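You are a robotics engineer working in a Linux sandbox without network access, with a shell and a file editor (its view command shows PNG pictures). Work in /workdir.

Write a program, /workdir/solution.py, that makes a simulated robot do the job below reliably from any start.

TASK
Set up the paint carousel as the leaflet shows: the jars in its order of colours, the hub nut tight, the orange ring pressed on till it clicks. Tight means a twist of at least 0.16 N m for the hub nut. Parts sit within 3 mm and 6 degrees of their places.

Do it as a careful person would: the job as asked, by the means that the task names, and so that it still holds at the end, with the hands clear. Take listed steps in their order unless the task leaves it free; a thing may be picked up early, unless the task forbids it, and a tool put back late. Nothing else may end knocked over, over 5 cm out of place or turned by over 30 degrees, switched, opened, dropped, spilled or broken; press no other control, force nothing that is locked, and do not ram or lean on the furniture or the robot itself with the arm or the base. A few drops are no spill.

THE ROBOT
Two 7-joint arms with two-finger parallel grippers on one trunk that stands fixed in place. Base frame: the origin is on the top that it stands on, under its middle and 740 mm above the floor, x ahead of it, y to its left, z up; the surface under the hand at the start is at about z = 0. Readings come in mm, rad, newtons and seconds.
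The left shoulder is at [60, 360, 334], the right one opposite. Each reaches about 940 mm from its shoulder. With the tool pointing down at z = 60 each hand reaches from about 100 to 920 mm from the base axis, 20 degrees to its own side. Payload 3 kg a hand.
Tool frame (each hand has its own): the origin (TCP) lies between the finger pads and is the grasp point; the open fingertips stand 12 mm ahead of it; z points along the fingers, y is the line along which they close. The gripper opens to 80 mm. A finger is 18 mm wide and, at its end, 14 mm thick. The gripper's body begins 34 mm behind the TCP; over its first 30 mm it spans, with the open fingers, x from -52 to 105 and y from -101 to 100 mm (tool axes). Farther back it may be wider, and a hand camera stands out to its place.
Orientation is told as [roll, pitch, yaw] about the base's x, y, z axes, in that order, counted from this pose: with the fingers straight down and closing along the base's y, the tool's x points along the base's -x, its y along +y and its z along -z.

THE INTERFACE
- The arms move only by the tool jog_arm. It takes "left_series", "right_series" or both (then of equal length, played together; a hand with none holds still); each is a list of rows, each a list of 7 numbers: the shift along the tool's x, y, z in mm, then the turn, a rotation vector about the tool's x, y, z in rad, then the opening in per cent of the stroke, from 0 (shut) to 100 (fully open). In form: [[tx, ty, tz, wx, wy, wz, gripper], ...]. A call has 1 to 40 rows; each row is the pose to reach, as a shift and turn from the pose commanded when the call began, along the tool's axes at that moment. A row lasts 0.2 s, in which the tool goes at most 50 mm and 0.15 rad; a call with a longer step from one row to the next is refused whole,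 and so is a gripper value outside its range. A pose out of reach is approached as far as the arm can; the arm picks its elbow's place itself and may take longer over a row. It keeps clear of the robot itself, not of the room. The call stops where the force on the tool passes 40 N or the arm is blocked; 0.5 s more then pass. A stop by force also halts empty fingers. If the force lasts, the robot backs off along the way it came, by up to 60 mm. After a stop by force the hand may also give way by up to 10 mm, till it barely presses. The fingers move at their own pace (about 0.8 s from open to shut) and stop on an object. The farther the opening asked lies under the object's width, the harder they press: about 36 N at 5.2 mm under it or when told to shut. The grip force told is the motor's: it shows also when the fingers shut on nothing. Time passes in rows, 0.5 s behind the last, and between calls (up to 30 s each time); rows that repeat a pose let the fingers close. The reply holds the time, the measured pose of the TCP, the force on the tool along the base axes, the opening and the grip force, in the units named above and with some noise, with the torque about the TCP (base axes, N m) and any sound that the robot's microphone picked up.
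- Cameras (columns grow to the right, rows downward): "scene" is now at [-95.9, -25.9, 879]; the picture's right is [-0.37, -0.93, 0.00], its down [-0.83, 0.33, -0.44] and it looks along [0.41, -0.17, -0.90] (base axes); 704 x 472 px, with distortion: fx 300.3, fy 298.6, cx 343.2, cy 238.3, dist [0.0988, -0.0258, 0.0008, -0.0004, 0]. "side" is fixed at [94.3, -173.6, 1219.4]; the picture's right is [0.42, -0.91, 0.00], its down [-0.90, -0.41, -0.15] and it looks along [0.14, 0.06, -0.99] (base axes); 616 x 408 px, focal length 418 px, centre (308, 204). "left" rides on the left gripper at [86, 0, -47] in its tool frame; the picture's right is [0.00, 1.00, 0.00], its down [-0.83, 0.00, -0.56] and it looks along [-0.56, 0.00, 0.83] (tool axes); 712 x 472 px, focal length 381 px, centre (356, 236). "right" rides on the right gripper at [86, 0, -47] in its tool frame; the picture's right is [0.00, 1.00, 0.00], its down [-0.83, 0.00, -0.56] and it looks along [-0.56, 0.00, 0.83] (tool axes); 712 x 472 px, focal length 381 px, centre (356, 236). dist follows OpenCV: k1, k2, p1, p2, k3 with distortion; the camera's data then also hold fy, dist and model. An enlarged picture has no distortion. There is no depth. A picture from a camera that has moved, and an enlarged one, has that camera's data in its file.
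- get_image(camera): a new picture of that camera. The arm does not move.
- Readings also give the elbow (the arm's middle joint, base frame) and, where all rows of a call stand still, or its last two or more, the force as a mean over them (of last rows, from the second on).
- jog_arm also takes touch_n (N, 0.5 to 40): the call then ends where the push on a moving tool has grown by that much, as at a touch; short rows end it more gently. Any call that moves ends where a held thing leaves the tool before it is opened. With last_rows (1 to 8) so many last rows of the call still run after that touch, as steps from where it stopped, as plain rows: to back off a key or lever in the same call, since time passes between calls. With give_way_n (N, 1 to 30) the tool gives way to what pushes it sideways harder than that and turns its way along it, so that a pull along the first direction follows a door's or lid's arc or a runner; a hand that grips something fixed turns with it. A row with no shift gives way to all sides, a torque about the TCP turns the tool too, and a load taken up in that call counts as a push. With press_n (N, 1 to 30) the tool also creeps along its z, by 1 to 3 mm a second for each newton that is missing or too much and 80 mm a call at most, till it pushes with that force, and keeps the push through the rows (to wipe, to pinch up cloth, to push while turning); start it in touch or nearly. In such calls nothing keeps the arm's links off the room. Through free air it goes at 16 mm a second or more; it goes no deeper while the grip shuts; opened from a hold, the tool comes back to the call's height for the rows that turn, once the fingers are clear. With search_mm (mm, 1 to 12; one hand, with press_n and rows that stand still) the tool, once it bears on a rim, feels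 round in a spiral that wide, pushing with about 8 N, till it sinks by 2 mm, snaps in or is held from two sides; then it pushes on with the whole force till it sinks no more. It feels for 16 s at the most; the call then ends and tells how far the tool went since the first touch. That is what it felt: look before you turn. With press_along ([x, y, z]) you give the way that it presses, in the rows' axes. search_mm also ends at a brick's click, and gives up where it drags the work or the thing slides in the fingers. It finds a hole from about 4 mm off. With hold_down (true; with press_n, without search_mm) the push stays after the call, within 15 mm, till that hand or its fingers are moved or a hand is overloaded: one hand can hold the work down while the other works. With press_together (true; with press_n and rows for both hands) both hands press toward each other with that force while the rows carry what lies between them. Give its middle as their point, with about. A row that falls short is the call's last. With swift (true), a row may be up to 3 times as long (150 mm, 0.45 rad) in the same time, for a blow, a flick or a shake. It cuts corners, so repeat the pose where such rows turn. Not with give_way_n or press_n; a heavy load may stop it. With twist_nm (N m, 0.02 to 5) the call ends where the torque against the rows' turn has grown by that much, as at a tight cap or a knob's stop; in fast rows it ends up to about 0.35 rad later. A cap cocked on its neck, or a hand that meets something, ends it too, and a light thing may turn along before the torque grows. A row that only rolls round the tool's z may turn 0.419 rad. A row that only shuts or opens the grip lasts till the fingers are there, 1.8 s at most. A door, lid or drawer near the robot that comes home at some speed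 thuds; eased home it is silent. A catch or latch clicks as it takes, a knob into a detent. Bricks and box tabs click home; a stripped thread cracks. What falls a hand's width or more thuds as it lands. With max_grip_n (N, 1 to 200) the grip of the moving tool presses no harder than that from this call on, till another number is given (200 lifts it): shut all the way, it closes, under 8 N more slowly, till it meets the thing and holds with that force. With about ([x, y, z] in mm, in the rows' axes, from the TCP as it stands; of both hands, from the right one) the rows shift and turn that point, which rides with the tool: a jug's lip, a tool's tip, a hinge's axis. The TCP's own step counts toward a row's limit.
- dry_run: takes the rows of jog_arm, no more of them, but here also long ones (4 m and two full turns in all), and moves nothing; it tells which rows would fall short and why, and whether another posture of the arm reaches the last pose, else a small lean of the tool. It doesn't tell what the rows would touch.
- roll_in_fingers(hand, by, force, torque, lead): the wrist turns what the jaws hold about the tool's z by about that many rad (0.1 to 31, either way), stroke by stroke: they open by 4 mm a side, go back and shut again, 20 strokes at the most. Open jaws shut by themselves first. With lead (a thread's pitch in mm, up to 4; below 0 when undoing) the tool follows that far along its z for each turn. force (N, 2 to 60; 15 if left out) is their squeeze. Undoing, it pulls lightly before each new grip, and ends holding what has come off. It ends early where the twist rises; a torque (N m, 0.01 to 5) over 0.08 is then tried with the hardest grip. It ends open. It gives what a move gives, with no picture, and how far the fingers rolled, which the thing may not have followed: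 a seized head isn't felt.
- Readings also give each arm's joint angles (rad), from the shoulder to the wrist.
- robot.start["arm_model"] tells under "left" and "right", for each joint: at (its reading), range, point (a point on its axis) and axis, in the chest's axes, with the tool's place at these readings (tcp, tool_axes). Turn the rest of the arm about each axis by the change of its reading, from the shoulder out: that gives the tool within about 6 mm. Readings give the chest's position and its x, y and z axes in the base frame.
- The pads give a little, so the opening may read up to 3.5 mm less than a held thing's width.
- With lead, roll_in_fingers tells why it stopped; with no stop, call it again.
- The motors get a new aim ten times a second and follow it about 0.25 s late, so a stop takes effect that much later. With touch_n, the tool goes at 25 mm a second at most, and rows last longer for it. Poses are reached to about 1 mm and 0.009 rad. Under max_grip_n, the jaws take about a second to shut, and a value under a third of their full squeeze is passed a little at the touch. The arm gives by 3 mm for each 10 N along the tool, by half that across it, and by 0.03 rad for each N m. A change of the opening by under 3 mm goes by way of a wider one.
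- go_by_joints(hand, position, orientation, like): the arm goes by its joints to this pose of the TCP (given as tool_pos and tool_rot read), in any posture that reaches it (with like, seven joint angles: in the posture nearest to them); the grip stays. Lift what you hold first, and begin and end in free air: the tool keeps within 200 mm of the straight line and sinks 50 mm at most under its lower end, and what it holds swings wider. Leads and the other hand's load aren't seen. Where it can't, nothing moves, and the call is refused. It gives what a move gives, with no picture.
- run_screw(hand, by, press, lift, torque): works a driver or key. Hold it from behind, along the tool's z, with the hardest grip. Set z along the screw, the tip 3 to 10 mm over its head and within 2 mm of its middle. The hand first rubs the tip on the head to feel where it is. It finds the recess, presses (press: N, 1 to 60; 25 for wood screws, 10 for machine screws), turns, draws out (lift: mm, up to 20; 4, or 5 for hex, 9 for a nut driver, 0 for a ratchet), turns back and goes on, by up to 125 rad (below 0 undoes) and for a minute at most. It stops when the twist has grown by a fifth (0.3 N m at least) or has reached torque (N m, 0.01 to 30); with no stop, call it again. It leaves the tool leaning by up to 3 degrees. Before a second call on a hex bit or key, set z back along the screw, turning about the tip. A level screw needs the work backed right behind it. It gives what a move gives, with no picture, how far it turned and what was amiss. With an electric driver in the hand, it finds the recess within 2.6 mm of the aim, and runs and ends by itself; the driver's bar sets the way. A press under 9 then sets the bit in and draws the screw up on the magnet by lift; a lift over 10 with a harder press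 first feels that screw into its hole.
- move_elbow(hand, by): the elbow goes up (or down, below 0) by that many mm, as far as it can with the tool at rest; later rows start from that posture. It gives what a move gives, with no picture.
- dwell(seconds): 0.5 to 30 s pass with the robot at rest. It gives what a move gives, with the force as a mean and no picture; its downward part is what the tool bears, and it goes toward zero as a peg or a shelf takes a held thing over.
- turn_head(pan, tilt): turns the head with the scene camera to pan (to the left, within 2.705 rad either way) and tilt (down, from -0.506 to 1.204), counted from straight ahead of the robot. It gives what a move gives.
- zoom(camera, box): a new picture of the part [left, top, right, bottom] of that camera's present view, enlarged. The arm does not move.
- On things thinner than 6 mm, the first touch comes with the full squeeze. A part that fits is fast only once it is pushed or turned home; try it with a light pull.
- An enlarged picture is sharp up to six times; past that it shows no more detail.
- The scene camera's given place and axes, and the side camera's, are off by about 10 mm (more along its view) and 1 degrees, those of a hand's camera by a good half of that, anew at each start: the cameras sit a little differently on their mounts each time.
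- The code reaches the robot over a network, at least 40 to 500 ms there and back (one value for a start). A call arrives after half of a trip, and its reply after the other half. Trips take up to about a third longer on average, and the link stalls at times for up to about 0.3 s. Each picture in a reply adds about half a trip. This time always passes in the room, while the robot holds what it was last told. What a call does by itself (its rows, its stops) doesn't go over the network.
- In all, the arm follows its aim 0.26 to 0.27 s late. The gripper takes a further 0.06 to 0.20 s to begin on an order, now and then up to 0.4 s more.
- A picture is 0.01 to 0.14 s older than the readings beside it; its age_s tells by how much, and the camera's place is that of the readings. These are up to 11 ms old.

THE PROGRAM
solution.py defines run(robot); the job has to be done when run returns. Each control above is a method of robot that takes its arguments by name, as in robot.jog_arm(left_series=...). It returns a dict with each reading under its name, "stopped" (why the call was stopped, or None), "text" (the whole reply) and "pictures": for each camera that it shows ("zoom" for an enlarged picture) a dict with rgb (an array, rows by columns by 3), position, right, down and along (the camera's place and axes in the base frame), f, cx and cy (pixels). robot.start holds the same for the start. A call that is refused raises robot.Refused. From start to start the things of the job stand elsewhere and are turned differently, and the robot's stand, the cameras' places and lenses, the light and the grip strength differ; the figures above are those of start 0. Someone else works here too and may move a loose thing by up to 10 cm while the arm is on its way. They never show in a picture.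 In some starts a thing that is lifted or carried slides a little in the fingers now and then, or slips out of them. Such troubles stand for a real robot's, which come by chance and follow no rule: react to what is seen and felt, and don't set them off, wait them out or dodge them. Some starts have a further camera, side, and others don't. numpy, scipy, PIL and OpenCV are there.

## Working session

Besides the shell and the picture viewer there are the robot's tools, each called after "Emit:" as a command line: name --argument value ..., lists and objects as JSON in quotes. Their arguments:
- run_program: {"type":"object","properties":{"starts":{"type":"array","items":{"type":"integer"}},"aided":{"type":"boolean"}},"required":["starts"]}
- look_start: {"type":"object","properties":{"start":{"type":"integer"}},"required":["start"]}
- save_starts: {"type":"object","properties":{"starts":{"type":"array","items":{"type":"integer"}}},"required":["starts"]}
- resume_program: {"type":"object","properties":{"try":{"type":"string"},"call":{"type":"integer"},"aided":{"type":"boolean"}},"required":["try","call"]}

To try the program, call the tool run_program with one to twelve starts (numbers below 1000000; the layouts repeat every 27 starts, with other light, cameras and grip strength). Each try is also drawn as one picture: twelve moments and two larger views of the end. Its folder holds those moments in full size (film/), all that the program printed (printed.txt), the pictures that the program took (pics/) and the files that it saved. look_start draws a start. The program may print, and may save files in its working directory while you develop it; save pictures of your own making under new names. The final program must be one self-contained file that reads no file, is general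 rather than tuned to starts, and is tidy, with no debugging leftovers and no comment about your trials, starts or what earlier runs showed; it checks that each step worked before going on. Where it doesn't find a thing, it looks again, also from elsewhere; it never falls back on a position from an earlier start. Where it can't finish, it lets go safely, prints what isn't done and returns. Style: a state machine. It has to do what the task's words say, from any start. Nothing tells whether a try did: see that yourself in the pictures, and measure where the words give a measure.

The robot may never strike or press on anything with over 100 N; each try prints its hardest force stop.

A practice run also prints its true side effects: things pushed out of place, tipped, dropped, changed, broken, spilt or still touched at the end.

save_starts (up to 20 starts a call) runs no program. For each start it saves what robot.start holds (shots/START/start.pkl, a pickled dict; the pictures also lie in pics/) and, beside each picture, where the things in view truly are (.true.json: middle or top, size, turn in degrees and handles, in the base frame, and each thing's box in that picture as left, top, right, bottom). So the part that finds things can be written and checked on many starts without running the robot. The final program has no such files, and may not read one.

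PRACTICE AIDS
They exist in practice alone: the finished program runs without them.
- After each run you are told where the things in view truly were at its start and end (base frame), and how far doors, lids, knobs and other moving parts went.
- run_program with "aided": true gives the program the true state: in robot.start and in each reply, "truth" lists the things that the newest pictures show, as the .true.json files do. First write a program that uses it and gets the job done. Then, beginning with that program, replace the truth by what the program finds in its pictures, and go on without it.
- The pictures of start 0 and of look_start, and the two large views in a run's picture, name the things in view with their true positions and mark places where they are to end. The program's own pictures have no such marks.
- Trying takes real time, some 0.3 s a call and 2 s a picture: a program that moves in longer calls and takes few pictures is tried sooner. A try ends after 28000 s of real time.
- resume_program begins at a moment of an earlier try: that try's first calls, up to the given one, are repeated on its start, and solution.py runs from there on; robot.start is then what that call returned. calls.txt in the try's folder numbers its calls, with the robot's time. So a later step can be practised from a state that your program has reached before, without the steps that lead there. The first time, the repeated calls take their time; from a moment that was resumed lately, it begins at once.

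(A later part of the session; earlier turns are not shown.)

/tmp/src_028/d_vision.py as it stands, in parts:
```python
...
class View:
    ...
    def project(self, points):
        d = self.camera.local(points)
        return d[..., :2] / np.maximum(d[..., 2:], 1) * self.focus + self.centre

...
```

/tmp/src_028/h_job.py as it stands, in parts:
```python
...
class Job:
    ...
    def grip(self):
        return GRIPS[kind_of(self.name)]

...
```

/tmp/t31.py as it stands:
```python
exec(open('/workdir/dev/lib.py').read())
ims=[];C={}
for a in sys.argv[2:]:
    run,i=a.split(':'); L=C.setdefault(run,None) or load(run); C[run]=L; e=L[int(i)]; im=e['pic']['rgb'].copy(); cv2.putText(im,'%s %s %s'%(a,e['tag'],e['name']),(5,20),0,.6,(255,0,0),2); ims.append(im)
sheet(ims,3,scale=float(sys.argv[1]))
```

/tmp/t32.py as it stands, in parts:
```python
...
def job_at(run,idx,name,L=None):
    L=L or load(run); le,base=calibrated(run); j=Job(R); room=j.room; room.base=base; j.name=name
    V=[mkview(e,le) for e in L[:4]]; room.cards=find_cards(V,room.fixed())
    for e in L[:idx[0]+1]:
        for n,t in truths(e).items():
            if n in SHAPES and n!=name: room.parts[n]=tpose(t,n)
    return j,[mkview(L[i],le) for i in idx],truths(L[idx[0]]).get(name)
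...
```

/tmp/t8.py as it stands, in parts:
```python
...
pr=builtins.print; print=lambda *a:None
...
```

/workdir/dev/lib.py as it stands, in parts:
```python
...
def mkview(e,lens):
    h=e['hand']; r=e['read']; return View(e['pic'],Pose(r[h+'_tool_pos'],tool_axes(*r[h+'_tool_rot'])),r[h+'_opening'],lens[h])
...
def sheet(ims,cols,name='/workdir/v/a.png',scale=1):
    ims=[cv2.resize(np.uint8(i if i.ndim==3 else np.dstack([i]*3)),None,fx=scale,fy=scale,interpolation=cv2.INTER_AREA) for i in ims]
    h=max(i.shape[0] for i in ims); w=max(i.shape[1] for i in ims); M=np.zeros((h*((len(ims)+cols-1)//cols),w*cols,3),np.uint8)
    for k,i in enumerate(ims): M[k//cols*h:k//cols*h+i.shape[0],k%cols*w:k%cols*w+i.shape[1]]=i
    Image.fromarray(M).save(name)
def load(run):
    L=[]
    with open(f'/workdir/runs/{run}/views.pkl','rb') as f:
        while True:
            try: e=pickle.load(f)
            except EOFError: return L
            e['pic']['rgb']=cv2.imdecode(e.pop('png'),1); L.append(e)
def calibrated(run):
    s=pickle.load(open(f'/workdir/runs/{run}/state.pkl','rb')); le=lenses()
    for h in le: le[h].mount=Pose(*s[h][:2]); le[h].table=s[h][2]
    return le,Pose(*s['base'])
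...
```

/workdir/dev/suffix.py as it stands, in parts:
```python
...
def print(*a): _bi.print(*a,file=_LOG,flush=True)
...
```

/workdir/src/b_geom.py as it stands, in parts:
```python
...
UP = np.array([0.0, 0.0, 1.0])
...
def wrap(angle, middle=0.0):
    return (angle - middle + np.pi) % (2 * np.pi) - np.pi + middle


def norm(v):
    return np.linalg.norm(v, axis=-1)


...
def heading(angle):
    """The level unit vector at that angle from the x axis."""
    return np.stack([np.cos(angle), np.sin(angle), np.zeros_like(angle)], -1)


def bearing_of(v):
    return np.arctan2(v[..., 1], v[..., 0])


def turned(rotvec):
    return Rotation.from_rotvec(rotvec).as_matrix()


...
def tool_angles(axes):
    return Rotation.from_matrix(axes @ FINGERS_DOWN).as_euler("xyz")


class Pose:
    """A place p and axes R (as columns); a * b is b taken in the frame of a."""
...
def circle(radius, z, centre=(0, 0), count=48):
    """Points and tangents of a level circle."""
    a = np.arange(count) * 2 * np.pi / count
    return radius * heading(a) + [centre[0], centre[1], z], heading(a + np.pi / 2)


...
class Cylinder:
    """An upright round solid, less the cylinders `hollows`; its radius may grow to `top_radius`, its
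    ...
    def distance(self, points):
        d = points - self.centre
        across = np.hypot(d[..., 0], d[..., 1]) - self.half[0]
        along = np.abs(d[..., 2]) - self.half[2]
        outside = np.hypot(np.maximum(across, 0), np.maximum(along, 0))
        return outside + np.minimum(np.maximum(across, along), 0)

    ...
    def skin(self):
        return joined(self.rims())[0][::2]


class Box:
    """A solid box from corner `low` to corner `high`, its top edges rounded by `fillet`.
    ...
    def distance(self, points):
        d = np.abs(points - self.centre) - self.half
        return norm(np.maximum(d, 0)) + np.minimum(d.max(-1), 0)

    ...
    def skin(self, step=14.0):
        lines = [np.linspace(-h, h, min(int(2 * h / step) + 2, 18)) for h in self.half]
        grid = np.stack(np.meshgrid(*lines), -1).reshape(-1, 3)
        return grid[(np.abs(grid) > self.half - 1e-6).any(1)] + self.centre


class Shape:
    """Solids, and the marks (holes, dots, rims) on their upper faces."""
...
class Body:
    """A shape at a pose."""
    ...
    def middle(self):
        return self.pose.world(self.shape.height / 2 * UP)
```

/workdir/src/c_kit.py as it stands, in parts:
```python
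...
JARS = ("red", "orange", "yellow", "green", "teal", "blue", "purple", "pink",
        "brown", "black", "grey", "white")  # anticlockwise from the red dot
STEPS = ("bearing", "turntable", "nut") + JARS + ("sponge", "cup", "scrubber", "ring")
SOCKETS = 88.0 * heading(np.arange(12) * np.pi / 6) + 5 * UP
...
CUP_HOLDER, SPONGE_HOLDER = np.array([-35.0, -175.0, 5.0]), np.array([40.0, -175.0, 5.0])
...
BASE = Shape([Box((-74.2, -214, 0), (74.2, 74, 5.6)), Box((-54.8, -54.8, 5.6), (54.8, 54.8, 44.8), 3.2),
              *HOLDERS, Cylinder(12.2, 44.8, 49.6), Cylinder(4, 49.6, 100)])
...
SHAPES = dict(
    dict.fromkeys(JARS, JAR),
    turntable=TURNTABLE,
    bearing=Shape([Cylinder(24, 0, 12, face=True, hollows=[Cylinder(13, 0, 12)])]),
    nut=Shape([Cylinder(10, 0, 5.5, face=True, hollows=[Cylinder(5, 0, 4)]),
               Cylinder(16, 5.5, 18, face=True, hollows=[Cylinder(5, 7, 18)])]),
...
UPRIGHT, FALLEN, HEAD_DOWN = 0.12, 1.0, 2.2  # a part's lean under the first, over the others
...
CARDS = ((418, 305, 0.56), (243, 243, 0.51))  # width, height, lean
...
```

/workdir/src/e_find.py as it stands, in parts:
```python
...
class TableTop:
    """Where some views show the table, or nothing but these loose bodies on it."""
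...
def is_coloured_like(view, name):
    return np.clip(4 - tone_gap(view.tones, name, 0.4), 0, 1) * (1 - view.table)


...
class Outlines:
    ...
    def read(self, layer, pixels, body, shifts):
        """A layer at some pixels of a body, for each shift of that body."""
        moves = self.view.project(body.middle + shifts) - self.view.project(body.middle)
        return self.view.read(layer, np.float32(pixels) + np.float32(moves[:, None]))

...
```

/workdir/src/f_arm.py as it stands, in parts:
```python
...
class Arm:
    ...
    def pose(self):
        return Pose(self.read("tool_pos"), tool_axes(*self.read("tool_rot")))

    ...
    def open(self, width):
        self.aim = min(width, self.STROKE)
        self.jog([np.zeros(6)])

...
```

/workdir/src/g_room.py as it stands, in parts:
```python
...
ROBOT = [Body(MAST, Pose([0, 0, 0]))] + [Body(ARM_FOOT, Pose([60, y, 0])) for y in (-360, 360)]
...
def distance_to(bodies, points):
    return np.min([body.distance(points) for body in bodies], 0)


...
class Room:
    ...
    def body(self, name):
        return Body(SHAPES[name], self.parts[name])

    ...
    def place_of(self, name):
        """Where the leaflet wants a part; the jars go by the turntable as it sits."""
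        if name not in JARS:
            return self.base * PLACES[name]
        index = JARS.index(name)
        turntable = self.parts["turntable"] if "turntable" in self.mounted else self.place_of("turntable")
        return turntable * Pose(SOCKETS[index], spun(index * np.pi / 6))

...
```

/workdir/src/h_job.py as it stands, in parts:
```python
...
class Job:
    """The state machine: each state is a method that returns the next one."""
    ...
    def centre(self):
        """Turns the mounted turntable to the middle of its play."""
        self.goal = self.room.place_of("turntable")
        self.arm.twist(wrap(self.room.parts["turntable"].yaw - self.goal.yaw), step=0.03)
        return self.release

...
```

View /workdir/v/a.png

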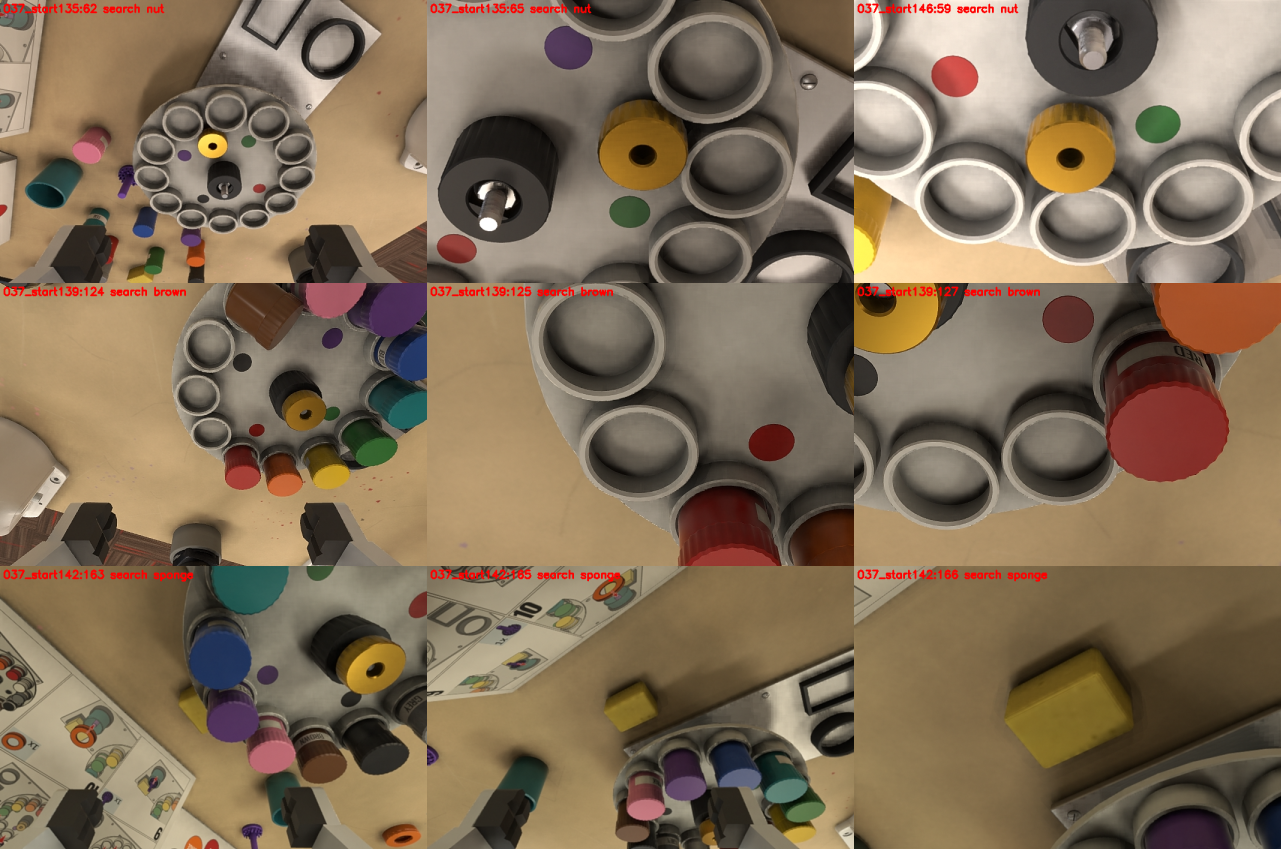

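```bash
cd /workdir && sed -n 860,899p runs/037_start139/log.txt | grep -E 'examine|DROP|CHOOSE|recogn' | cut -c1-200; cat src/d_vision.py; cat /tmp/t41.py
```

```text
DROP brown 8 11 [410.63 175.93 185.  ] [ 42.86  76.76 158.  ]
   recognise brown [411.97 168.92  62.  ] [-1.29  2.23  0.  ] 0.000 q 0.30 n 250 [-0.95  0.24 -0.09] 0.9882356
   examine [646. 114.  24.] -> [659.7  97.8  17.5] [ 0.54 -0.84  0.  ] q 0.19 n 45 [0.63 0.45] | 1.6:0.19 3.0:0.17 1.6:0.16 0.3:0.14
   examine [613. 138.  84.] -> [626.9 126.7  17.5] [-0.43 -0.9   0.  ] q 0.24 n 170 [0.56 0.38] | 1.6:0.24 2.3:0.24 1.6:0.23 1.6:0.22
   examine [715. 294.  24.] -> [696.7 306.6  39.6] [ 0.98 -0.04 -0.18] q 0.32 n 38 [0.16 0.06] | 1.8:0.32 0.2:0.31 1.6:0.24 1.6:0.23
   examine [436. -99.  12.] -> [426.2 -85.7  17.5] [1.   0.02 0.  ] q 0.47 n 114 [0.25 0.13] | 1.6:0.47 1.6:0.33 1.6:0.29 1.7:-0.00
   examine [436. -45.  60.] -> [431.1 -24.9  73.4] [1.   0.07 0.03] q 0.41 n 129 [0.2  0.07] | 1.5:0.41 0.0:0.38 3.1:0.34 1.6:0.29
   examine [334. 170.  66.] -> [316.4 161.9  55.8] [0.55 0.28 0.79] q 0.44 n 153 [0.43 0.4 ] | 0.7:0.44 0.3:0.44 2.6:0.38 1.6:0.00
   examine [370.  92.  83.] -> [387.9  78.3  17.5] [ 0.97 -0.26  0.  ] q 0.00 n 0 [0.43 0.3 ] | 1.6:0.00 1.6:0.00 1.6:0.00 0.7:0.00
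   examine [305. 141.  66.] -> [291.6 131.7  51.4] [0.12 0.13 0.98] q 0.50 n 102 [0.51 0.41] | 0.2:0.50 2.4:0.38 1.6:0.00 3.1:0.00
   examine [292. 132.  51.] -> [293.9 133.3  52. ] [ 0.01 -0.02  1.  ] q 0.48 n 176 [0.61 0.44] | 0.0:0.48 0.3:0.43 0.2:0.42 0.3:0.41
CHOOSE brown real 1138

# ---------------------------------------------------------------- pictures

CAMERA_PLACE = np.array([86.0, 0.0, -47.0])  # in the tool's frame
CAMERA_AIM = np.array([-0.5627, 0.0, 0.8267])
MOUNT_PLAY = np.array([12.0, 12.0, 30.0, 12.0, 12.0, 12.0])  # how freely a mount's fit may stray


def finger_shape(opening):
    """The two fingers in the tool's frame."""
    return Shape([Box((-x, side * (opening / 2 + inner), z0), (x, side * (opening / 2 + outer), z1))
                  for side in (-1, 1)
                  for x, inner, outer, z0, z1 in ((9, 0, 14.5, -6, 12), (10.5, 2, 21, -15, -6),
                                                  (10.5, 9, 26, -34, -15))])


class Lens:
    """What is learned about a hand's camera: how it sits on its mount, how it shows the table."""

    def __init__(self):
        self.mount = Pose([0, 0, 0])
        self.table = None


class View:
    """One picture of a hand's camera. Colours are `tones`: logarithms, relative to the table,
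    of (green, red / green, blue / green)."""

    def __init__(self, picture, tool, opening, lens):
        axes = np.array([picture["right"], picture["down"], picture["along"]], float).T
        self.nominal = Pose(tool.world(CAMERA_PLACE), Rotation.from_matrix(axes).as_matrix())
        self.tool, self.lens = tool, lens
        self.fingers = Body(finger_shape(opening), tool)
        self.focus, self.centre = picture["f"], np.array([picture["cx"], picture["cy"]]) - 0.5
        self.image = cv2.GaussianBlur(picture["rgb"].astype(np.float32), (0, 0), 0.7)
        self.size = np.array(self.image.shape[1::-1])
        self.clear = 1 - self.cover([self.fingers], 6)
        self.tones = self.measure_tones()
        chroma = norm(self.tones[..., 1:] / np.float32([0.06, 0.07]))
        self.table = np.clip(2 - chroma, 0, 1) * np.clip(5 + 5 * self.tones[..., 0], 0, 1)

    def measure_tones(self):
        red, green, blue = cv2.split(np.log(self.image + 6))
        tones = cv2.merge([green, red - green, blue - green])
        sample = tones[::4, ::4][self.clear[::4, ::4] > 0]
        if self.lens.table is None:
            self.lens.table = self.commonest_warm_tone(sample)
        like = sample[norm(sample[:, 1:] - self.lens.table[1:]) < 0.05]
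        if len(like) > 0.03 * len(sample):
            self.lens.table = np.float32([np.percentile(like[:, 0], 60), *self.lens.table[1:]])
        return tones - self.lens.table

    @staticmethod
    def commonest_warm_tone(sample):
        bright = sample[sample[:, 0] > np.percentile(sample[:, 0], 70) - 0.35]
        warmth = bright[:, 1] - bright[:, 2]
        guesses = bright[warmth >= np.percentile(warmth, 40)][::50]
        support = [(norm(bright[::5, 1:] - guess[1:]) < 0.03).sum() for guess in guesses]
        return np.median(bright[norm(bright[:, 1:] - guesses[np.argmax(support), 1:]) < 0.05], 0)

    @property
    def camera(self):
        return self.nominal * self.lens.mount

    def project(self, points):
        d = self.camera.local(points)
        return d[..., :2] / np.maximum(d[..., 2:], 1) * self.focus + self.centre

    def on_level(self, pixels, z):
        camera, pixels = self.camera, np.asarray(pixels, float)
        rays = np.concatenate([(pixels - self.centre) / self.focus, np.ones_like(pixels[..., :1])], -1)
        rays = rays @ camera.R.T
        return camera.p + rays * (z - camera.p[2]) / np.minimum(rays[..., 2:], -0.05)

    def scale(self, point):
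        """Millimetres per pixel there."""
        return max(self.camera.local(point)[2], 30) / self.focus

    def cover(self, bodies, grow=0):
        """A mask of the pixels that these bodies cover."""
        mask = np.zeros(self.size[::-1], np.uint8)
        for body in bodies:
            for solid in body.shape.solids:
                points = body.pose.world(solid.skin())
                points = points[self.camera.local(points)[:, 2] > 5]
                if len(points) > 2:
                    hull = cv2.convexHull(np.int32(np.round(self.project(points))))
                    cv2.fillConvexPoly(mask, hull, 1)
        return cv2.dilate(mask, np.ones((2 * grow + 1,) * 2, np.uint8)).astype(np.float32)

    @staticmethod
    def read(layer, pixels):
        grid = np.float32(pixels).reshape(-1, pixels.shape[-2], 2)
        values = cv2.remap(layer, grid, None, cv2.INTER_LINEAR)
        return values.reshape(pixels.shape[:-1] + layer.shape[2:])

    def shows(self, points, blockers=()):
        """Which points lie in the picture with nothing known in front of them."""
        pixels = self.project(points)
        seen = ((pixels > 4) & (pixels < self.size - 5)).all(1)
        for body in [self.fingers, *blockers]:
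            seen &= ~body.hides(points, self.camera.p)
        return seen

    def find_edges(self, points, tangents, reach, layer=None):
        """The nearest strong edge within `reach` pixels across each point of a curve:
        its pixel, its normal and whether there is one."""
        pixels = self.project(points)
        along = unit(self.project(points + 0.1 * tangents) - pixels)
        normals = along[:, ::-1] * [1, -1]
        offsets = np.arange(-reach - 1, reach + 1.01, 0.5)
        line = pixels[:, None] + offsets[:, None] * normals[:, None]
        layer = self.image if layer is None else 100 * layer
        profile = sum(self.read(layer, line + k * along[:, None]) for k in (-1.5, 0, 1.5)) / 3
        slope = norm((profile[:, 2:] - profile[:, :-2]).reshape(len(points), len(offsets) - 2, -1))
        offsets = offsets[1:-1]
        best = np.clip((slope * np.exp(-0.5 * (offsets / reach) ** 2)).argmax(1), 1, len(offsets) - 2)
        before, peak, after = (slope[np.arange(len(points)), best + k] for k in (-1, 0, 1))
        shift = 0.5 * (before - after) / np.minimum(before - 2 * peak + after, -1e-6)
        found = (peak >= before) & (peak >= after) & (peak > 4)
        return pixels + (offsets[best] + 0.5 * np.clip(shift, -1, 1))[:, None] * normals, normals, found


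Fit = namedtuple("Fit", "pose quality count")
SLIDE, SLIDE_AND_SPIN, IN_SPACE = (0, 1), (0, 1, 5), (0, 1, 2, 3, 4)


def nudged(pose, change, about):
    """The pose shifted by change[:3] and turned by change[3:] / 50 in the frame `about`."""
    turn = turned(about.R @ change[3:] / 50)
    return Pose(about.p + about.R @ change[:3] + turn @ (pose.p - about.p), turn @ pose.R)


def gather_edges(view, shape, pose, reach, blockers=(), layer=None):
    """Matches a shape's edges with the picture's; also tells how many were looked for."""
    points, tangents = shape.edges(pose.local(view.camera.p))
    seen = view.shows(pose.world(points), blockers)
    if seen.sum() < 8:
        return None
    points, scale = points[seen], view.scale(pose.world(points[seen].mean(0)))
    pixels, normals, found = view.find_edges(pose.world(points), tangents[seen] @ pose.R.T,
                                             max(2.0, reach / scale), layer)
    return view, points[found], pixels[found], normals[found], scale, len(points)


def edge_gaps(matches, pose):
    return np.concatenate([((view.project(pose.world(points)) - pixels) * normals).sum(1) * scale
                           for view, points, pixels, normals, scale, _ in matches])


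def softened(gaps, scale):
    """The gaps with the wild ones made harmless to a least-squares fit."""
    return np.sign(gaps) * scale * np.sqrt(np.log1p((gaps / scale) ** 2))


def edge_quality(matches, pose):
    limits = np.concatenate([np.full(len(m[1]), 0.45 + 0.6 * m[4]) for m in matches])
    count = sum(m[5] for m in matches)
    return Fit(pose, (np.abs(edge_gaps(matches, pose)) < limits).sum() / count, count)


def fit_pose(views, shape, pose, freedoms, reaches=(4, 2, 1), blockers=(), about=None):
    """Moves a shape along those freedoms (x, y, z, turns about them; in the frame `about`,
    else level at its middle) until its edges lie on the pictures' edges."""
    select = np.eye(6)[list(freedoms)]
    for reach in reaches:
        matches = [m for m in (gather_edges(v, shape, pose, reach, blockers) for v in views) if m]
        if not matches:
            return Fit(pose, 0.0, 0)
        frame, start = about or Pose(Body(shape, pose).middle), pose

        def gaps(x):
            return np.append(softened(edge_gaps(matches, nudged(start, x @ select, frame)), reach / 4), 0.05 * x)

        x = least_squares(gaps, np.zeros(len(select)), max_nfev=8).x
        pose = nudged(start, x @ select, frame)
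    return edge_quality(matches, pose)


def fit_mount(views, lens, base, blockers=()):
    """Fits a camera's mount and the base's pose together to that camera's pictures of the base."""
    plate = Shape([BASE.solids[0]])
    stages = [(plate, reach) for reach in (22, 14, 8)] + [(BASE, reach) for reach in (4, 3, 2, 1.5, 1, 1)]
    mount, spin = np.zeros(6), np.eye(6)[list(SLIDE_AND_SPIN)]
    for shape, reach in stages:
        start = base
        hiding = [Body(Shape(BASE.solids[1:]), base), *blockers] if shape is plate else blockers
        matches = [gather_edges(v, shape, base, reach, hiding, v.table if shape is plate else None)
                   for v in views]
        matches = [m for m in matches if m]
        if not matches:
            return Fit(base, 0.0, 0)

        def gaps(x):
            lens.mount = Pose(x[:3], turned(x[3:6] / 500))
            pose = nudged(start, x[6:] @ spin, Pose(start.p))
            return np.append(softened(edge_gaps(matches, pose), reach / 4), reach * x[:6] / MOUNT_PLAY)

        x = least_squares(gaps, np.append(mount, [0, 0, 0]), max_nfev=12).x
        gaps(x)
        mount, base = x[:6], nudged(start, x[6:] @ spin, Pose(start.p))
    return edge_quality(matches, base)
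exec(open('/tmp/t8.py').read().split('for s in map')[0])
rng=np.random.default_rng(int(sys.argv[1]))
for s in (35,27,31):
    run=f'026_start{s}'; le,base=calibrated(run); P=pickle.load(open(f'runs/{run}/parts.pkl','rb')); V=[mkview(e,le) for e in load(run)[:4]]
    j=Job(R); j.views=V; room=j.room; room.base=base
    room.cards=[Body(Shape([Box((0,-w/2,0),(2,w/2,h))],bulk=[Box((0,-w/2,-60),(140,w/2,h))]),Pose(*c)) for c,(w,h,l) in zip(P.pop('cards'),CARDS)]
    room.parts={n:Pose(*v) for n,v in P.items()}; room.top=TableTop(V,[room.body(n) for n in room.parts])
    for n in ('bearing','turntable'): room.parts[n]=room.place_of(n); room.mounted.add(n)
    for n,lean in (('nut',np.pi),('nut',np.pi/2),('scrubber',1.88),('cup',np.pi/2),('red',np.pi/2),('sponge',np.pi/2),('ring',np.pi)):
        keep=dict(room.parts); room.shunned=[]; j.asides.clear()
        while 1:
            p=np.array([rng.uniform(150,520),rng.uniform(-560,450),0])
            if distance_to(room.bodies(but=[n]),p+10*UP)>55 and norm(p-base.p)>140: break
        room.parts[n]=resting(SHAPES[n],p,spun(rng.uniform(0,6.3))@turned([0,lean,0])); out=[]; t=time.time()
        try:
          while room.parts[n].lean>UPRIGHT:
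            j.name=n; j.hemmed_in={}; st=j.set_aside
            while st!=j.approach: st=st()
            pl,pick,g=j.move; b=Body(SHAPES[j.name],g); L=0 if g.lean<1 else np.pi/2 if g.lean<2.2 else np.pi
            ax=g.R if L==0 and g.lean<.01 else spun(bearing_of(g.R[:,2]))@turned([0,1.88 if j.name=='scrubber' and L else L,0])
            room.parts[j.name]=resting(b.shape,b.middle,ax); out.append('%s %s t%.2f o%d c%.0f L%.1f->%d,%d'%(j.name[:3],pl.arm.side[0],tool_angles(pick.R)[1],pl.grip.wide,pl.c,L,*g.p[:2]))
        except (GiveUp,Trouble) as e: out.append(str(e))
        pr(s,n,'%.1f'%lean,p[:2].round(),'%.0fs'%(time.time()-t),' | '.join(out[:6])); room.parts=keep
```

```bash
cd /workdir && cat dev/lib.py; cat /tmp/t32.py; sed -n 1,40p /tmp/t8.py; python3 -c "import mujoco" 
```

```text
import os,sys,glob,pickle,time
os.environ['OMP_NUM_THREADS']='1'; os.environ['OPENBLAS_NUM_THREADS']='1'
for f in sorted(glob.glob('/workdir/src/*.py')): exec(compile(open(f).read(),f,'exec'))
from PIL import Image
np.set_printoptions(precision=2,suppress=True,linewidth=200)
def mkview(e,lens):
    h=e['hand']; r=e['read']; return View(e['pic'],Pose(r[h+'_tool_pos'],tool_axes(*r[h+'_tool_rot'])),r[h+'_opening'],lens[h])
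def lenses(): return {'left':Lens(),'right':Lens()}
def draw(v,bodies,k=1,blockers=()):
    im=cv2.resize(np.uint8(v.image),None,fx=k,fy=k,interpolation=cv2.INTER_CUBIC)
    for b in bodies:
        P,_=b.shape.edges(b.pose.local(v.camera.p)); P=b.pose.world(P); P=P[v.shows(P,blockers)] if len(P) else P
        for u in v.project(P): cv2.circle(im,tuple(np.round((u+.5)*k-.5).astype(int)),1,(0,255,0),-1)
    return im
def sheet(ims,cols,name='/workdir/v/a.png',scale=1):
    ims=[cv2.resize(np.uint8(i if i.ndim==3 else np.dstack([i]*3)),None,fx=scale,fy=scale,interpolation=cv2.INTER_AREA) for i in ims]
    h=max(i.shape[0] for i in ims); w=max(i.shape[1] for i in ims); M=np.zeros((h*((len(ims)+cols-1)//cols),w*cols,3),np.uint8)
    for k,i in enumerate(ims): M[k//cols*h:k//cols*h+i.shape[0],k%cols*w:k%cols*w+i.shape[1]]=i
    Image.fromarray(M).save(name)
def load(run):
    L=[]
    with open(f'/workdir/runs/{run}/views.pkl','rb') as f:
        while True:
            try: e=pickle.load(f)
            except EOFError: return L
            e['pic']['rgb']=cv2.imdecode(e.pop('png'),1); L.append(e)
def calibrated(run):
    s=pickle.load(open(f'/workdir/runs/{run}/state.pkl','rb')); le=lenses()
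    for h in le: le[h].mount=Pose(*s[h][:2]); le[h].table=s[h][2]
    return le,Pose(*s['base'])
TN={'thrust bearing':'bearing','rinse cup':'cup','brush scrubber':'scrubber','hub nut':'nut','blotting block':'sponge','splash ring':'ring'}
def truths(e):
    return {TN.get(t['name'],t['name'].split()[0]):t for t in e['truth'] or []}
def tpose(t,n):
    yaw=np.radians(t['yaw'])-(np.pi/2 if n=='turntable' else 0)
    return Pose(np.array(t['centre'])-SHAPES[n].height/2*UP,spun(yaw))
exec(open('/workdir/dev/lib.py').read())
import re
class R: start={}
def job_at(run,idx,name,L=None):
    L=L or load(run); le,base=calibrated(run); j=Job(R); room=j.room; room.base=base; j.name=name
    V=[mkview(e,le) for e in L[:4]]; room.cards=find_cards(V,room.fixed())
    for e in L[:idx[0]+1]:
        for n,t in truths(e).items():
            if n in SHAPES and n!=name: room.parts[n]=tpose(t,n)
    return j,[mkview(L[i],le) for i in idx],truths(L[idx[0]]).get(name)
if __name__=='__main__':
  for a in sys.argv[1:]:
    run,name,idx=a.split(':'); j,V,t=job_at(run,list(map(int,idx.split(','))),name); t0=time.time()
    print(a,'TRUE',t and (t['centre'],t['tilt'])); print(' =>',[s.round().tolist() for s in j.spots_of_part(V)],'%.0fs'%(time.time()-t0))
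exec(open('/workdir/dev/lib.py').read())
D,TR=pickle.load(open('/tmp/tones.pkl','rb'))
class R: start={}
import builtins
pr=builtins.print; print=lambda *a:None
def fake(self,picks,travel):
    c,pick,puts=picks[0]; self.c=c; return (self,pick,puts[0][1]*held_in(pick,self.part.pose))
Planner.search=fake
Job.use=lambda s,a:setattr(s,'arm',a)
for s in map(int,sys.argv[1:]):
    run=f'026_start{s}'; le,base=calibrated(run); P=pickle.load(open(f'runs/{run}/parts.pkl','rb')); V=[mkview(e,le) for e in load(run)[:4]]
    if s==38: P['teal']=(TR[s]['teal'][0],LEVEL)
    j=Job(R); j.views=V; room=j.room; room.base=base
    room.cards=[Body(Shape([Box((0,-w/2,0),(2,w/2,h))],bulk=[Box((0,-w/2,-60),(140,w/2,h))]),Pose(*c)) for c,(w,h,l) in zip(P.pop('cards'),CARDS)]
    room.parts={n:Pose(*v) for n,v in P.items()}; room.top=TableTop(V,[room.body(n) for n in room.parts]); t=time.time(); out=[]; st=j.choose
    try:
      while st!=j.inspect:
        st=st()
        if st==j.approach:
            p,pick,g=j.move; room.parts[j.name]=g
            if not j.aside: room.mounted.add(j.name)
            if j.aside or p.c>9: out.append('%s %s t%.1f c%.0f%s'%(j.name,p.arm.side[0],tool_angles(pick.R)[1],p.c,' ->%d,%d'%tuple(g.p[:2]) if j.aside else ''))
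            st=j.choose
    except (GiveUp,Trouble) as e: out.append(str(e))
    pr(s,'%.0fs'%(time.time()-t),' | '.join(out))
```

```bash
cd /workdir && sed -n 860,899p runs/037_start139/log.txt | grep -E 'pic' | cut -c1-100 | head -5; python3 /tmp/t31.py 0.9 037_start139:122 037_start139:123
```

```text
    pic 122 left ('TRUE', [413.0, 160.0, 86.0], 8.0, 60, 'in tool', [-113.8, -13.0, 151.7])
    pic 123 left ('TRUE', [413.0, 160.0, 86.0], 8.0, 60, 'in tool', [-88.4, 38.7, 161.2])
    pic 124 left ('TRUE', [413.0, 160.0, 86.0], 8.0, 60, 'in tool', [60.9, 36.8, 128.6])
    pic 125 left ('TRUE', [413.0, 160.0, 86.0], 8.0, 60, 'in tool', [60.9, 36.8, 128.6])
    pic 126 left ('TRUE', [413.0, 160.0, 86.0], 8.0, 60, 'in tool', [-21.4, -119.1, 128.9])
```

View /workdir/v/a.png

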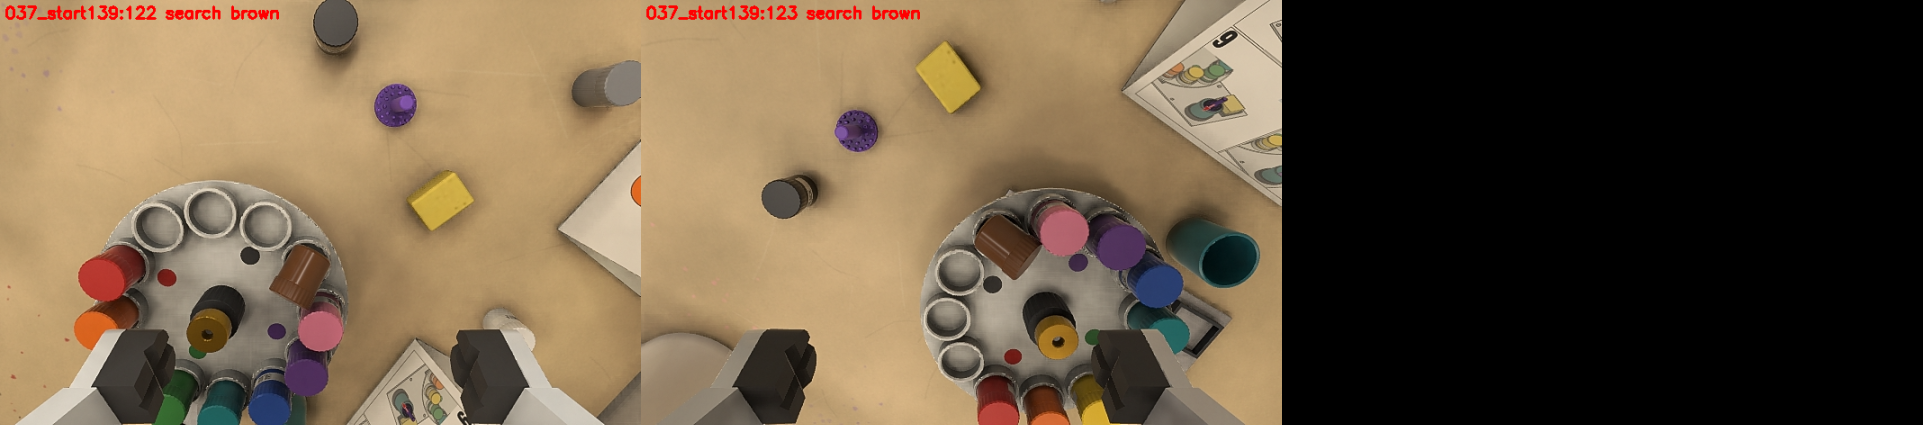

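```bash
cd /workdir && cat > /tmp/t50.py <<'E'
exec(open('/tmp/t32.py').read().split("if __name__")[0])
j,V,t=job_at('037_start139',[122,123],'brown')
ims=[]
for v in V:
    ims+= [v.image,255*is_coloured_like(v,'brown'),255*v.table]
    p=v.project(np.array([[413,160,95.],[413,155,90],[418,160,90],[480,150,0],[500,100,0]])); print(v.read(v.tones,p))
sheet(ims,3,scale=.6)
E
python3 /tmp/t50.py
```

```text
[[-0.88  0.24 -0.09]
 [-0.63  0.14  0.05]
 [-0.98  0.26 -0.16]
 [-0.41  0.03 -0.01]
 [-0.35 -0.03  0.07]]
[[-1.08  0.27 -0.12]
 [-1.08  0.26 -0.15]
 [-1.11  0.23 -0.09]
 [-0.5   0.03 -0.02]
 [-0.48  0.03 -0.02]]
```

View /workdir/v/a.png

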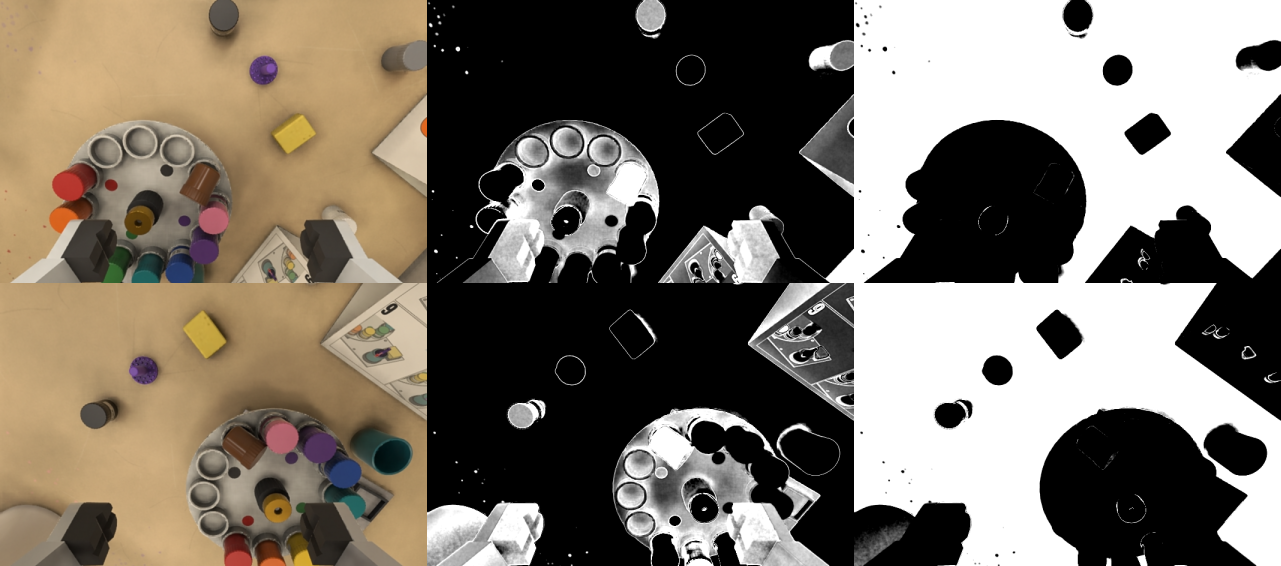

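```bash
cd /workdir && cat > dev/rests.py <<'E'
# plausible resting poses of dropped parts, in the base's frame -> dev/rests.pkl
exec(open('/workdir/dev/lib.py').read())
def sd(s,P):
    d=s.distance(P)
    for h in getattr(s,'hollows',()):
        hh=Cylinder(h.radii[0],h.centre[2]-h.half[2]-(5 if h.centre[2]-h.half[2]<=s.centre[2]-s.half[2] else 0),h.centre[2]+h.half[2]+(5 if h.centre[2]+h.half[2]>=s.centre[2]+s.half[2] else 0),h.centre[:2]); d=np.maximum(d,-hh.distance(P))
    return d
def env(k):
    S=list(BASE.solids[:2])+[Cylinder(30.5,5.6,21,CUP_HOLDER,hollows=[Cylinder(26.5,5.6,21,CUP_HOLDER)])]+list(BASE.solids[4:])
    S+=[Box((17,-205,5.6),(21,-145,13.6)),Box((59,-205,5.6),(63,-145,13.6)),Box((17,-205,5.6),(63,-201,13.6)),Box((17,-149,5.6),(63,-145,13.6))]
    M=STEPS[:k]; S+=[Cylinder(113,57,62),Cylinder(20,62,89)]
    for i,s in enumerate(SOCKETS):
        c=-s[:2]; S.append(Cylinder(21.1,62,73,c,hollows=[Cylinder(17.6,62,73,c)]))
        if JARS[i] in M: S.append(Cylinder(17.6,62,104,c))
    if 'nut' in M: S.append(Cylinder(16,89,107))
    if 'sponge' in M: S.append(Box((22,-200,5),(58,-150,31)))
    if 'cup' in M: S.append(Cylinder(26,5,61,CUP_HOLDER,hollows=[Cylinder(23,9,61,CUP_HOLDER)]))
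    return S
def dense(n):
    P=[]
    for s in SHAPES[n].solids:
        if isinstance(s,Box): P.append(s.skin(4.)); continue
        z0,z1=s.centre[2]-s.half[2],s.centre[2]+s.half[2]
        for z in np.linspace(z0,z1,int((z1-z0)/3.5)+2): r=np.interp(z,(z0,z1),s.radii); P.append(circle(r,z,count=int(r*1.8)+4)[0])
        for z in (z0,z1):
            for r in np.arange(s.radii[0]-3,max([h.radii[0] for h in s.hollows]+[1]),-3): P.append(circle(r,z,count=int(r*1.8)+3)[0])
    return np.concatenate(P)-SHAPES[n].height/2*UP
def settle(n,k,xy,rng):
    S=env(k); P=dense(n); R=Rotation.random(random_state=rng.integers(1<<30)).as_matrix() if rng.random()<.7 else turned(rng.normal(0,.3,3))
    def gap(m,R):
        Q=P@R.T+m; return min([Q[:,2].min()]+[sd(s,Q).min() for s in S if s.distance(m)<42])
    m=np.array([*xy,160.])
    while (g:=gap(m,R))>.3: m[2]-=min(g,6)
    for it in range(2500):
        s=rng.choice([2,.7,.25]); d=rng.normal(0,s,3); d[2]=-abs(d[2])*rng.choice([1,.3,.05]); R2=turned(rng.normal(0,s/20,3))@R
        if gap(m+d,R2)>-.1:
            m=m+d; R=R2
            while (g:=gap(m,R))>.5: m[2]-=min(g,6)
    return m-SHAPES[n].height/2*R[:,2],R
if __name__=='__main__':
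    seed=int(sys.argv[1]); rng=np.random.default_rng(seed); out=[]
    for i in range(int(sys.argv[2])):
        n=rng.choice(['nut','jar','jar','jar','jar','sponge','cup','scrubber','ring']); n=str(rng.choice(JARS) if n=='jar' else n); k=STEPS.index(n); u=rng.random()
        on=.6 if k<15 else .25
        xy=(np.sqrt(rng.random())*113*heading(rng.uniform(0,7)))[:2] if u<on else (rng.uniform(113,165)*heading(rng.uniform(0,7)))[:2] if u<on+.35 or k<15 else np.array([rng.uniform(-80,80),rng.uniform(-220,-130)])
        out.append((n,*settle(n,k,xy,rng)))
    pickle.dump(out,open(f'/workdir/dev/rests{seed}.pkl','wb'))
E
(time python3 dev/rests.py 1 90) 2>&1 | grep real & python3 dev/rests.py 2 90; wait
python3 - <<'E'
exec(open('/workdir/dev/lib.py').read())
for n,p,R in pickle.load(open('/workdir/dev/rests1.pkl','rb'))[:45]:
    b=Body(SHAPES[n],Pose(p,R)); print(n,'r%.0f z%.0f L%.2f'%(norm(b.middle[:2]),b.middle[2],b.pose.lean),end=' | ')
E
```

```text
real	5m20.631s
purple r133 z18 L1.54 | grey r98 z125 L3.14 | sponge r235 z13 L0.00 | nut r129 z9 L0.00 | ring r164 z22 L0.56 | sponge r179 z27 L0.41 | yellow r74 z94 L0.00 | sponge r147 z18 L1.57 | teal r140 z18 L1.54 | ring r148 z7 L0.00 | scrubber r201 z24 L0.00 | sponge r129 z23 L0.19 | grey r48 z80 L1.54 | orange r94 z86 L1.15 | nut r125 z9 L3.14 | nut r36 z71 L0.00 | ring r245 z10 L0.10 | nut r130 z9 L0.00 | ring r156 z7 L0.00 | black r41 z80 L1.54 | ring r97 z78 L0.27 | scrubber r164 z24 L0.00 | nut r86 z71 L0.00 | cup r237 z26 L1.54 | ring r148 z7 L0.00 | teal r43 z80 L1.54 | scrubber r172 z13 L1.88 | green r124 z27 L3.14 | green r148 z21 L3.14 | black r128 z23 L1.54 | ring r125 z30 L1.57 | orange r48 z80 L1.54 | sponge r135 z25 L1.57 | teal r139 z27 L0.00 | scrubber r175 z33 L2.62 | green r138 z18 L1.54 | pink r148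 z18 L1.54 | cup r39 z108 L0.91 | grey r43 z80 L1.54 | scrubber r225 z24 L3.14 | grey r43 z83 L0.00 | brown r77 z125 L0.00 | brown r48 z80 L1.54 | cup r225 z26 L1.54 | nut r120 z15 L0.00 | 
```

```bash
cd /workdir && ls -la dev/rests*.pkl && grep -n "def is_coloured_like" -A3 src/e_find.py
```

```text
-rw-r--r-- 1 agent agent 15237 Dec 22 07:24 dev/rests1.pkl
-rw-r--r-- 1 agent agent 15213 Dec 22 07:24 dev/rests2.pkl
323:def is_coloured_like(view, name):
324-    return np.clip(4 - tone_gap(view.tones, name, 0.4), 0, 1) * (1 - view.table)
325-
326-
```

```bash
cd /workdir && ls runs | grep 026 | tr '\n' ' '; cat > dev/fallen.py <<'E'
# offline planner on the rests: python3 dev/fallen.py seed [indices]
exec(open('/tmp/t8.py').read().split('for s in map')[0])
LAY={}
def layout(s):
    if s not in LAY:
        run=f'026_start{s}'; le,base=calibrated(run); P=pickle.load(open(f'runs/{run}/parts.pkl','rb')); V=[mkview(e,le) for e in load(run)[:4]]
        cards=[Body(Shape([Box((0,-w/2,0),(2,w/2,h))],bulk=[Box((0,-w/2,-60),(140,w/2,h))]),Pose(*c)) for c,(w,h,l) in zip(P.pop('cards'),CARDS)]
        P={n:Pose(*v) for n,v in P.items()}; LAY[s]=base,cards,P,TableTop(V,[Body(SHAPES[n],P[n]) for n in P])
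    return LAY[s]
def case(i,n,p,Rm):
    j=Job(R); room=j.room; room.base,room.cards,P,room.top=layout((35,27,31,29)[i%4]); k=STEPS.index(n)
    for m in STEPS[:k]: room.parts[m]=room.place_of(m); room.mounted.add(m)
    room.parts[n]=room.base*Pose(p,Rm); b=room.body(n)
    if distance_to(ROBOT+room.cards,b.skin()).min()<0: return None
    for m in STEPS[k+1:]:
        if m in P and b.distance(Body(SHAPES[m],P[m]).skin()).min()>1 and norm(P[m].p-room.base.p)>150: room.parts[m]=P[m]
    j.name=n; return j
if __name__=='__main__':
  D=pickle.load(open(f'dev/rests{sys.argv[1]}.pkl','rb')); bad=[]; N=0
  for i in map(int,sys.argv[2:] or range(len(D))):
    n,p,Rm=D[i]; j=case(i,n,p,Rm)
    if not j: continue
    room=j.room; b=Body(SHAPES[n],Pose(p,Rm)); t=time.time(); out=[]; N+=1; ok=False
    try:
        for _ in range(6):
            j.name=n; j.hemmed_in={}; j.aside=False; st=j.plan if room.parts[n].lean<UPRIGHT else j.set_aside
            while st!=j.approach: st=st()
            pl,pick,g=j.move; room.parts[j.name]=g; a=tool_angles(pick.R)
            out.append('%s %s r%.1f t%.2f o%d c%.0f'%(j.name[:3],pl.arm.side[0],a[0],a[1],pl.grip.wide,pl.c))
            if j.name==n: ok=True; break
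    except (GiveUp,Trouble) as e: out.append('FAIL')
    if not ok: bad.append(i)
    if not ok or sys.argv[2:]: pr(i,n,'at %.0f,%.0f r%.0f z%.0f L%.2f rel%.0f'%(*b.middle[:2],norm(b.middle[:2]),b.middle[2],b.pose.lean,np.degrees(wrap(bearing_of(b.pose.R[:,2])-bearing_of(b.middle)))),'w',room.body(n).middle[:2].round(),'%.0fs'%(time.time()-t),' | '.join(out),flush=True)
  pr('failed',len(bad),'of',N,*bad)
E
cp /tmp/t8.py dev/t8.py; cp /tmp/t31.py /tmp/t32.py /tmp/t41.py dev/
timeout 570 python3 dev/fallen.py 1 > /tmp/f1.txt 2>&1 & timeout 570 python3 dev/fallen.py 2 > /tmp/f2.txt 2>&1; wait; cat /tmp/f1.txt /tmp/f2.txt
```

```text
026_start27 026_start28 026_start29 026_start30 026_start31 026_start32 026_start33 026_start34 026_start35 026_start36 026_start37 026_start38 4 ring at 75,-146 r164 z22 L0.56 rel95 w [ 395. -309.] 1s FAIL
12 grey at 22,43 r48 z80 L1.54 rel100 w [ 342. -120.] 3s FAIL
13 orange at -84,43 r94 z86 L1.15 rel34 w [ 236. -116.] 3s FAIL
15 nut at 18,32 r36 z71 L0.00 rel-88 w [383.  16.] 65s FAIL
20 ring at 48,84 r97 z78 L0.27 rel-0 w [368. -78.] 1s FAIL
22 nut at -43,75 r86 z71 L0.00 rel-98 w [322. 165.] 26s FAIL
24 ring at -124,-82 r148 z7 L0.00 rel12 w [ 196. -244.] 6s FAIL
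25 teal at -42,10 r43 z80 L1.54 rel11 w [ 278. -150.] 6s FAIL
26 scrubber at -87,-148 r172 z13 L1.88 rel33 w [278. -58.] 1s FAIL
31 orange at 10,47 r48 z80 L1.54 rel-153 w [375.  32.] 12s FAIL
32 sponge at -102,88 r135 z25 L1.57 rel15 w [218. -75.] 4s FAIL
34 scrubber at -30,-172 r175 z33 L2.62 rel130 w [335. -82.] 1s FAIL
38 grey at 19,39 r43 z80 L1.54 rel10 w [384. 129.] 3s FAIL
42 brown at -36,-31 r48 z80 L1.54 rel-120 w [329.  59.] 7s FAIL
45 black at 41,-29 r50 z80 L1.54 rel104 w [ 361. -188.] 9s FAIL
49 ring at -107,-101 r147 z7 L3.14 rel-175 w [ 213. -261.] 13s FAIL
52 sponge at -19,-34 r39 z75 L3.14 rel-57 w [ 301. -197.] 5s FAIL
53 scrubber at 13,-137 r138 z19 L1.88 rel127 w [ 333. -296.] 2s FAIL
55 nut at 77,-43 r88 z71 L0.00 rel45 w [442. -59.] 43s FAIL
56 scrubber at 11,-139 r140 z19 L1.88 rel-63 w [ 331. -302.] 2s FAIL
61 nut at -44,76 r87 z71 L0.00 rel107 w [276. -84.] 65s FAIL
64 scrubber at 90,-157 r181 z16 L1.76 rel-129 w [ 410. -320.] 1s FAIL
70 nut at 50,5 r51 z78 L1.57 rel-142 w [415.  95.] 9s FAIL
71 white at 113,63 r129 z18 L1.54 rel-141 w [478.  47.] 6s FAIL
74 orange at -41,10 r42 z80 L1.54 rel-116 w [324. 100.] 3s FAIL
75 brown at -20,-43 r48 z87 L1.10 rel-81 w [345. -59.] 1s FAIL
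80 ring at -84,-176 r195 z30 L1.57 rel-57 w [ 236. -338.] 1s FAIL
84 scrubber at -64,-213 r222 z13 L1.89 rel74 w [ 256. -376.] 1s FAIL
86 scrubber at -104,90 r137 z13 L1.89 rel116 w [261. 180.] 1s FAIL
88 nut at -86,-101 r133 z9 L0.00 rel-54 w [ 234. -264.] 10s FAIL
failed 30 of 90 4 12 13 15 20 22 24 25 26 31 32 34 38 42 45 49 52 53 55 56 61 64 70 71 74 75 80 84 86 88
0 scrubber at 126,94 r157 z13 L1.89 rel110 w [446. -68.] 2s FAIL
4 nut at -106,-92 r140 z9 L0.00 rel168 w [ 214. -254.] 10s FAIL
10 grey at -94,-100 r137 z18 L1.54 rel12 w [271. -10.] 2s FAIL
11 pink at 80,51 r95 z87 L1.97 rel-154 w [445.  36.] 11s FAIL
13 ring at 39,-158 r162 z25 L0.48 rel168 w [ 359. -317.] 1s FAIL
15 nut at -135,61 r149 z16 L1.57 rel-129 w [230.  46.] 10s FAIL
21 scrubber at -46,146 r153 z13 L1.89 rel140 w [274. -13.] 1s FAIL
22 ring at -28,-138 r141 z35 L1.57 rel-174 w [337. -48.] 2s FAIL
25 nut at -77,-43 r88 z71 L0.00 rel72 w [ 243. -202.] 15s FAIL
29 white at 42,-20 r46 z83 L0.00 rel56 w [ 362. -179.] 22s FAIL
32 pink at -114,-74 r136 z18 L1.54 rel-86 w [ 206. -237.] 3s FAIL
33 ring at 5,-158 r158 z35 L1.57 rel-76 w [ 325. -317.] 2s FAIL
40 brown at -115,-110 r159 z18 L1.54 rel152 w [ 205. -273.] 3s FAIL
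41 ring at -11,-42 r43 z87 L2.44 rel172 w [ 309. -201.] 1s FAIL
43 black at 18,-47 r51 z80 L1.54 rel-57 w [383. -63.] 3s FAIL
45 scrubber at 124,-30 r128 z13 L1.88 rel-117 w [ 444. -189.] 1s FAIL
47 ring at -25,39 r46 z88 L0.78 rel173 w [340.  23.] 1s FAIL
48 white at -120,-60 r134 z18 L1.54 rel94 w [ 200. -222.] 3s FAIL
52 cup at -6,-123 r124 z31 L1.54 rel58 w [ 314. -286.] 2s FAIL
53 ring at -111,-162 r196 z7 L0.00 rel-130 w [ 209. -322.] 5s FAIL
54 scrubber at -87,141 r166 z13 L1.88 rel81 w [278. 231.] 1s FAIL
60 yellow at 27,32 r42 z80 L1.54 rel-173 w [ 347. -131.] 6s FAIL
61 nut at -45,76 r89 z71 L3.14 rel27 w [275. -83.] 144s FAIL
66 sponge at -44,-26 r51 z87 L1.57 rel10 w [321.  64.] 2s FAIL
78 purple at 133,-27 r136 z18 L1.54 rel94 w [498.  63.] 4s FAIL
82 white at 47,14 r49 z80 L1.54 rel144 w [412. 104.] 6s FAIL
83 scrubber at 30,37 r48 z75 L1.89 rel61 w [395.  21.] 3s FAIL
84 teal at -35,-117 r122 z23 L1.54 rel68 w [ 285. -280.] 5s FAIL
88 brown at -94,-103 r140 z21 L0.00 rel120 w [ 226. -266.] 11s FAIL
failed 29 of 90 0 4 10 11 13 15 21 22 25 29 32 33 40 41 43 45 47 48 52 53 54 60 61 66 78 82 83 84 88
```

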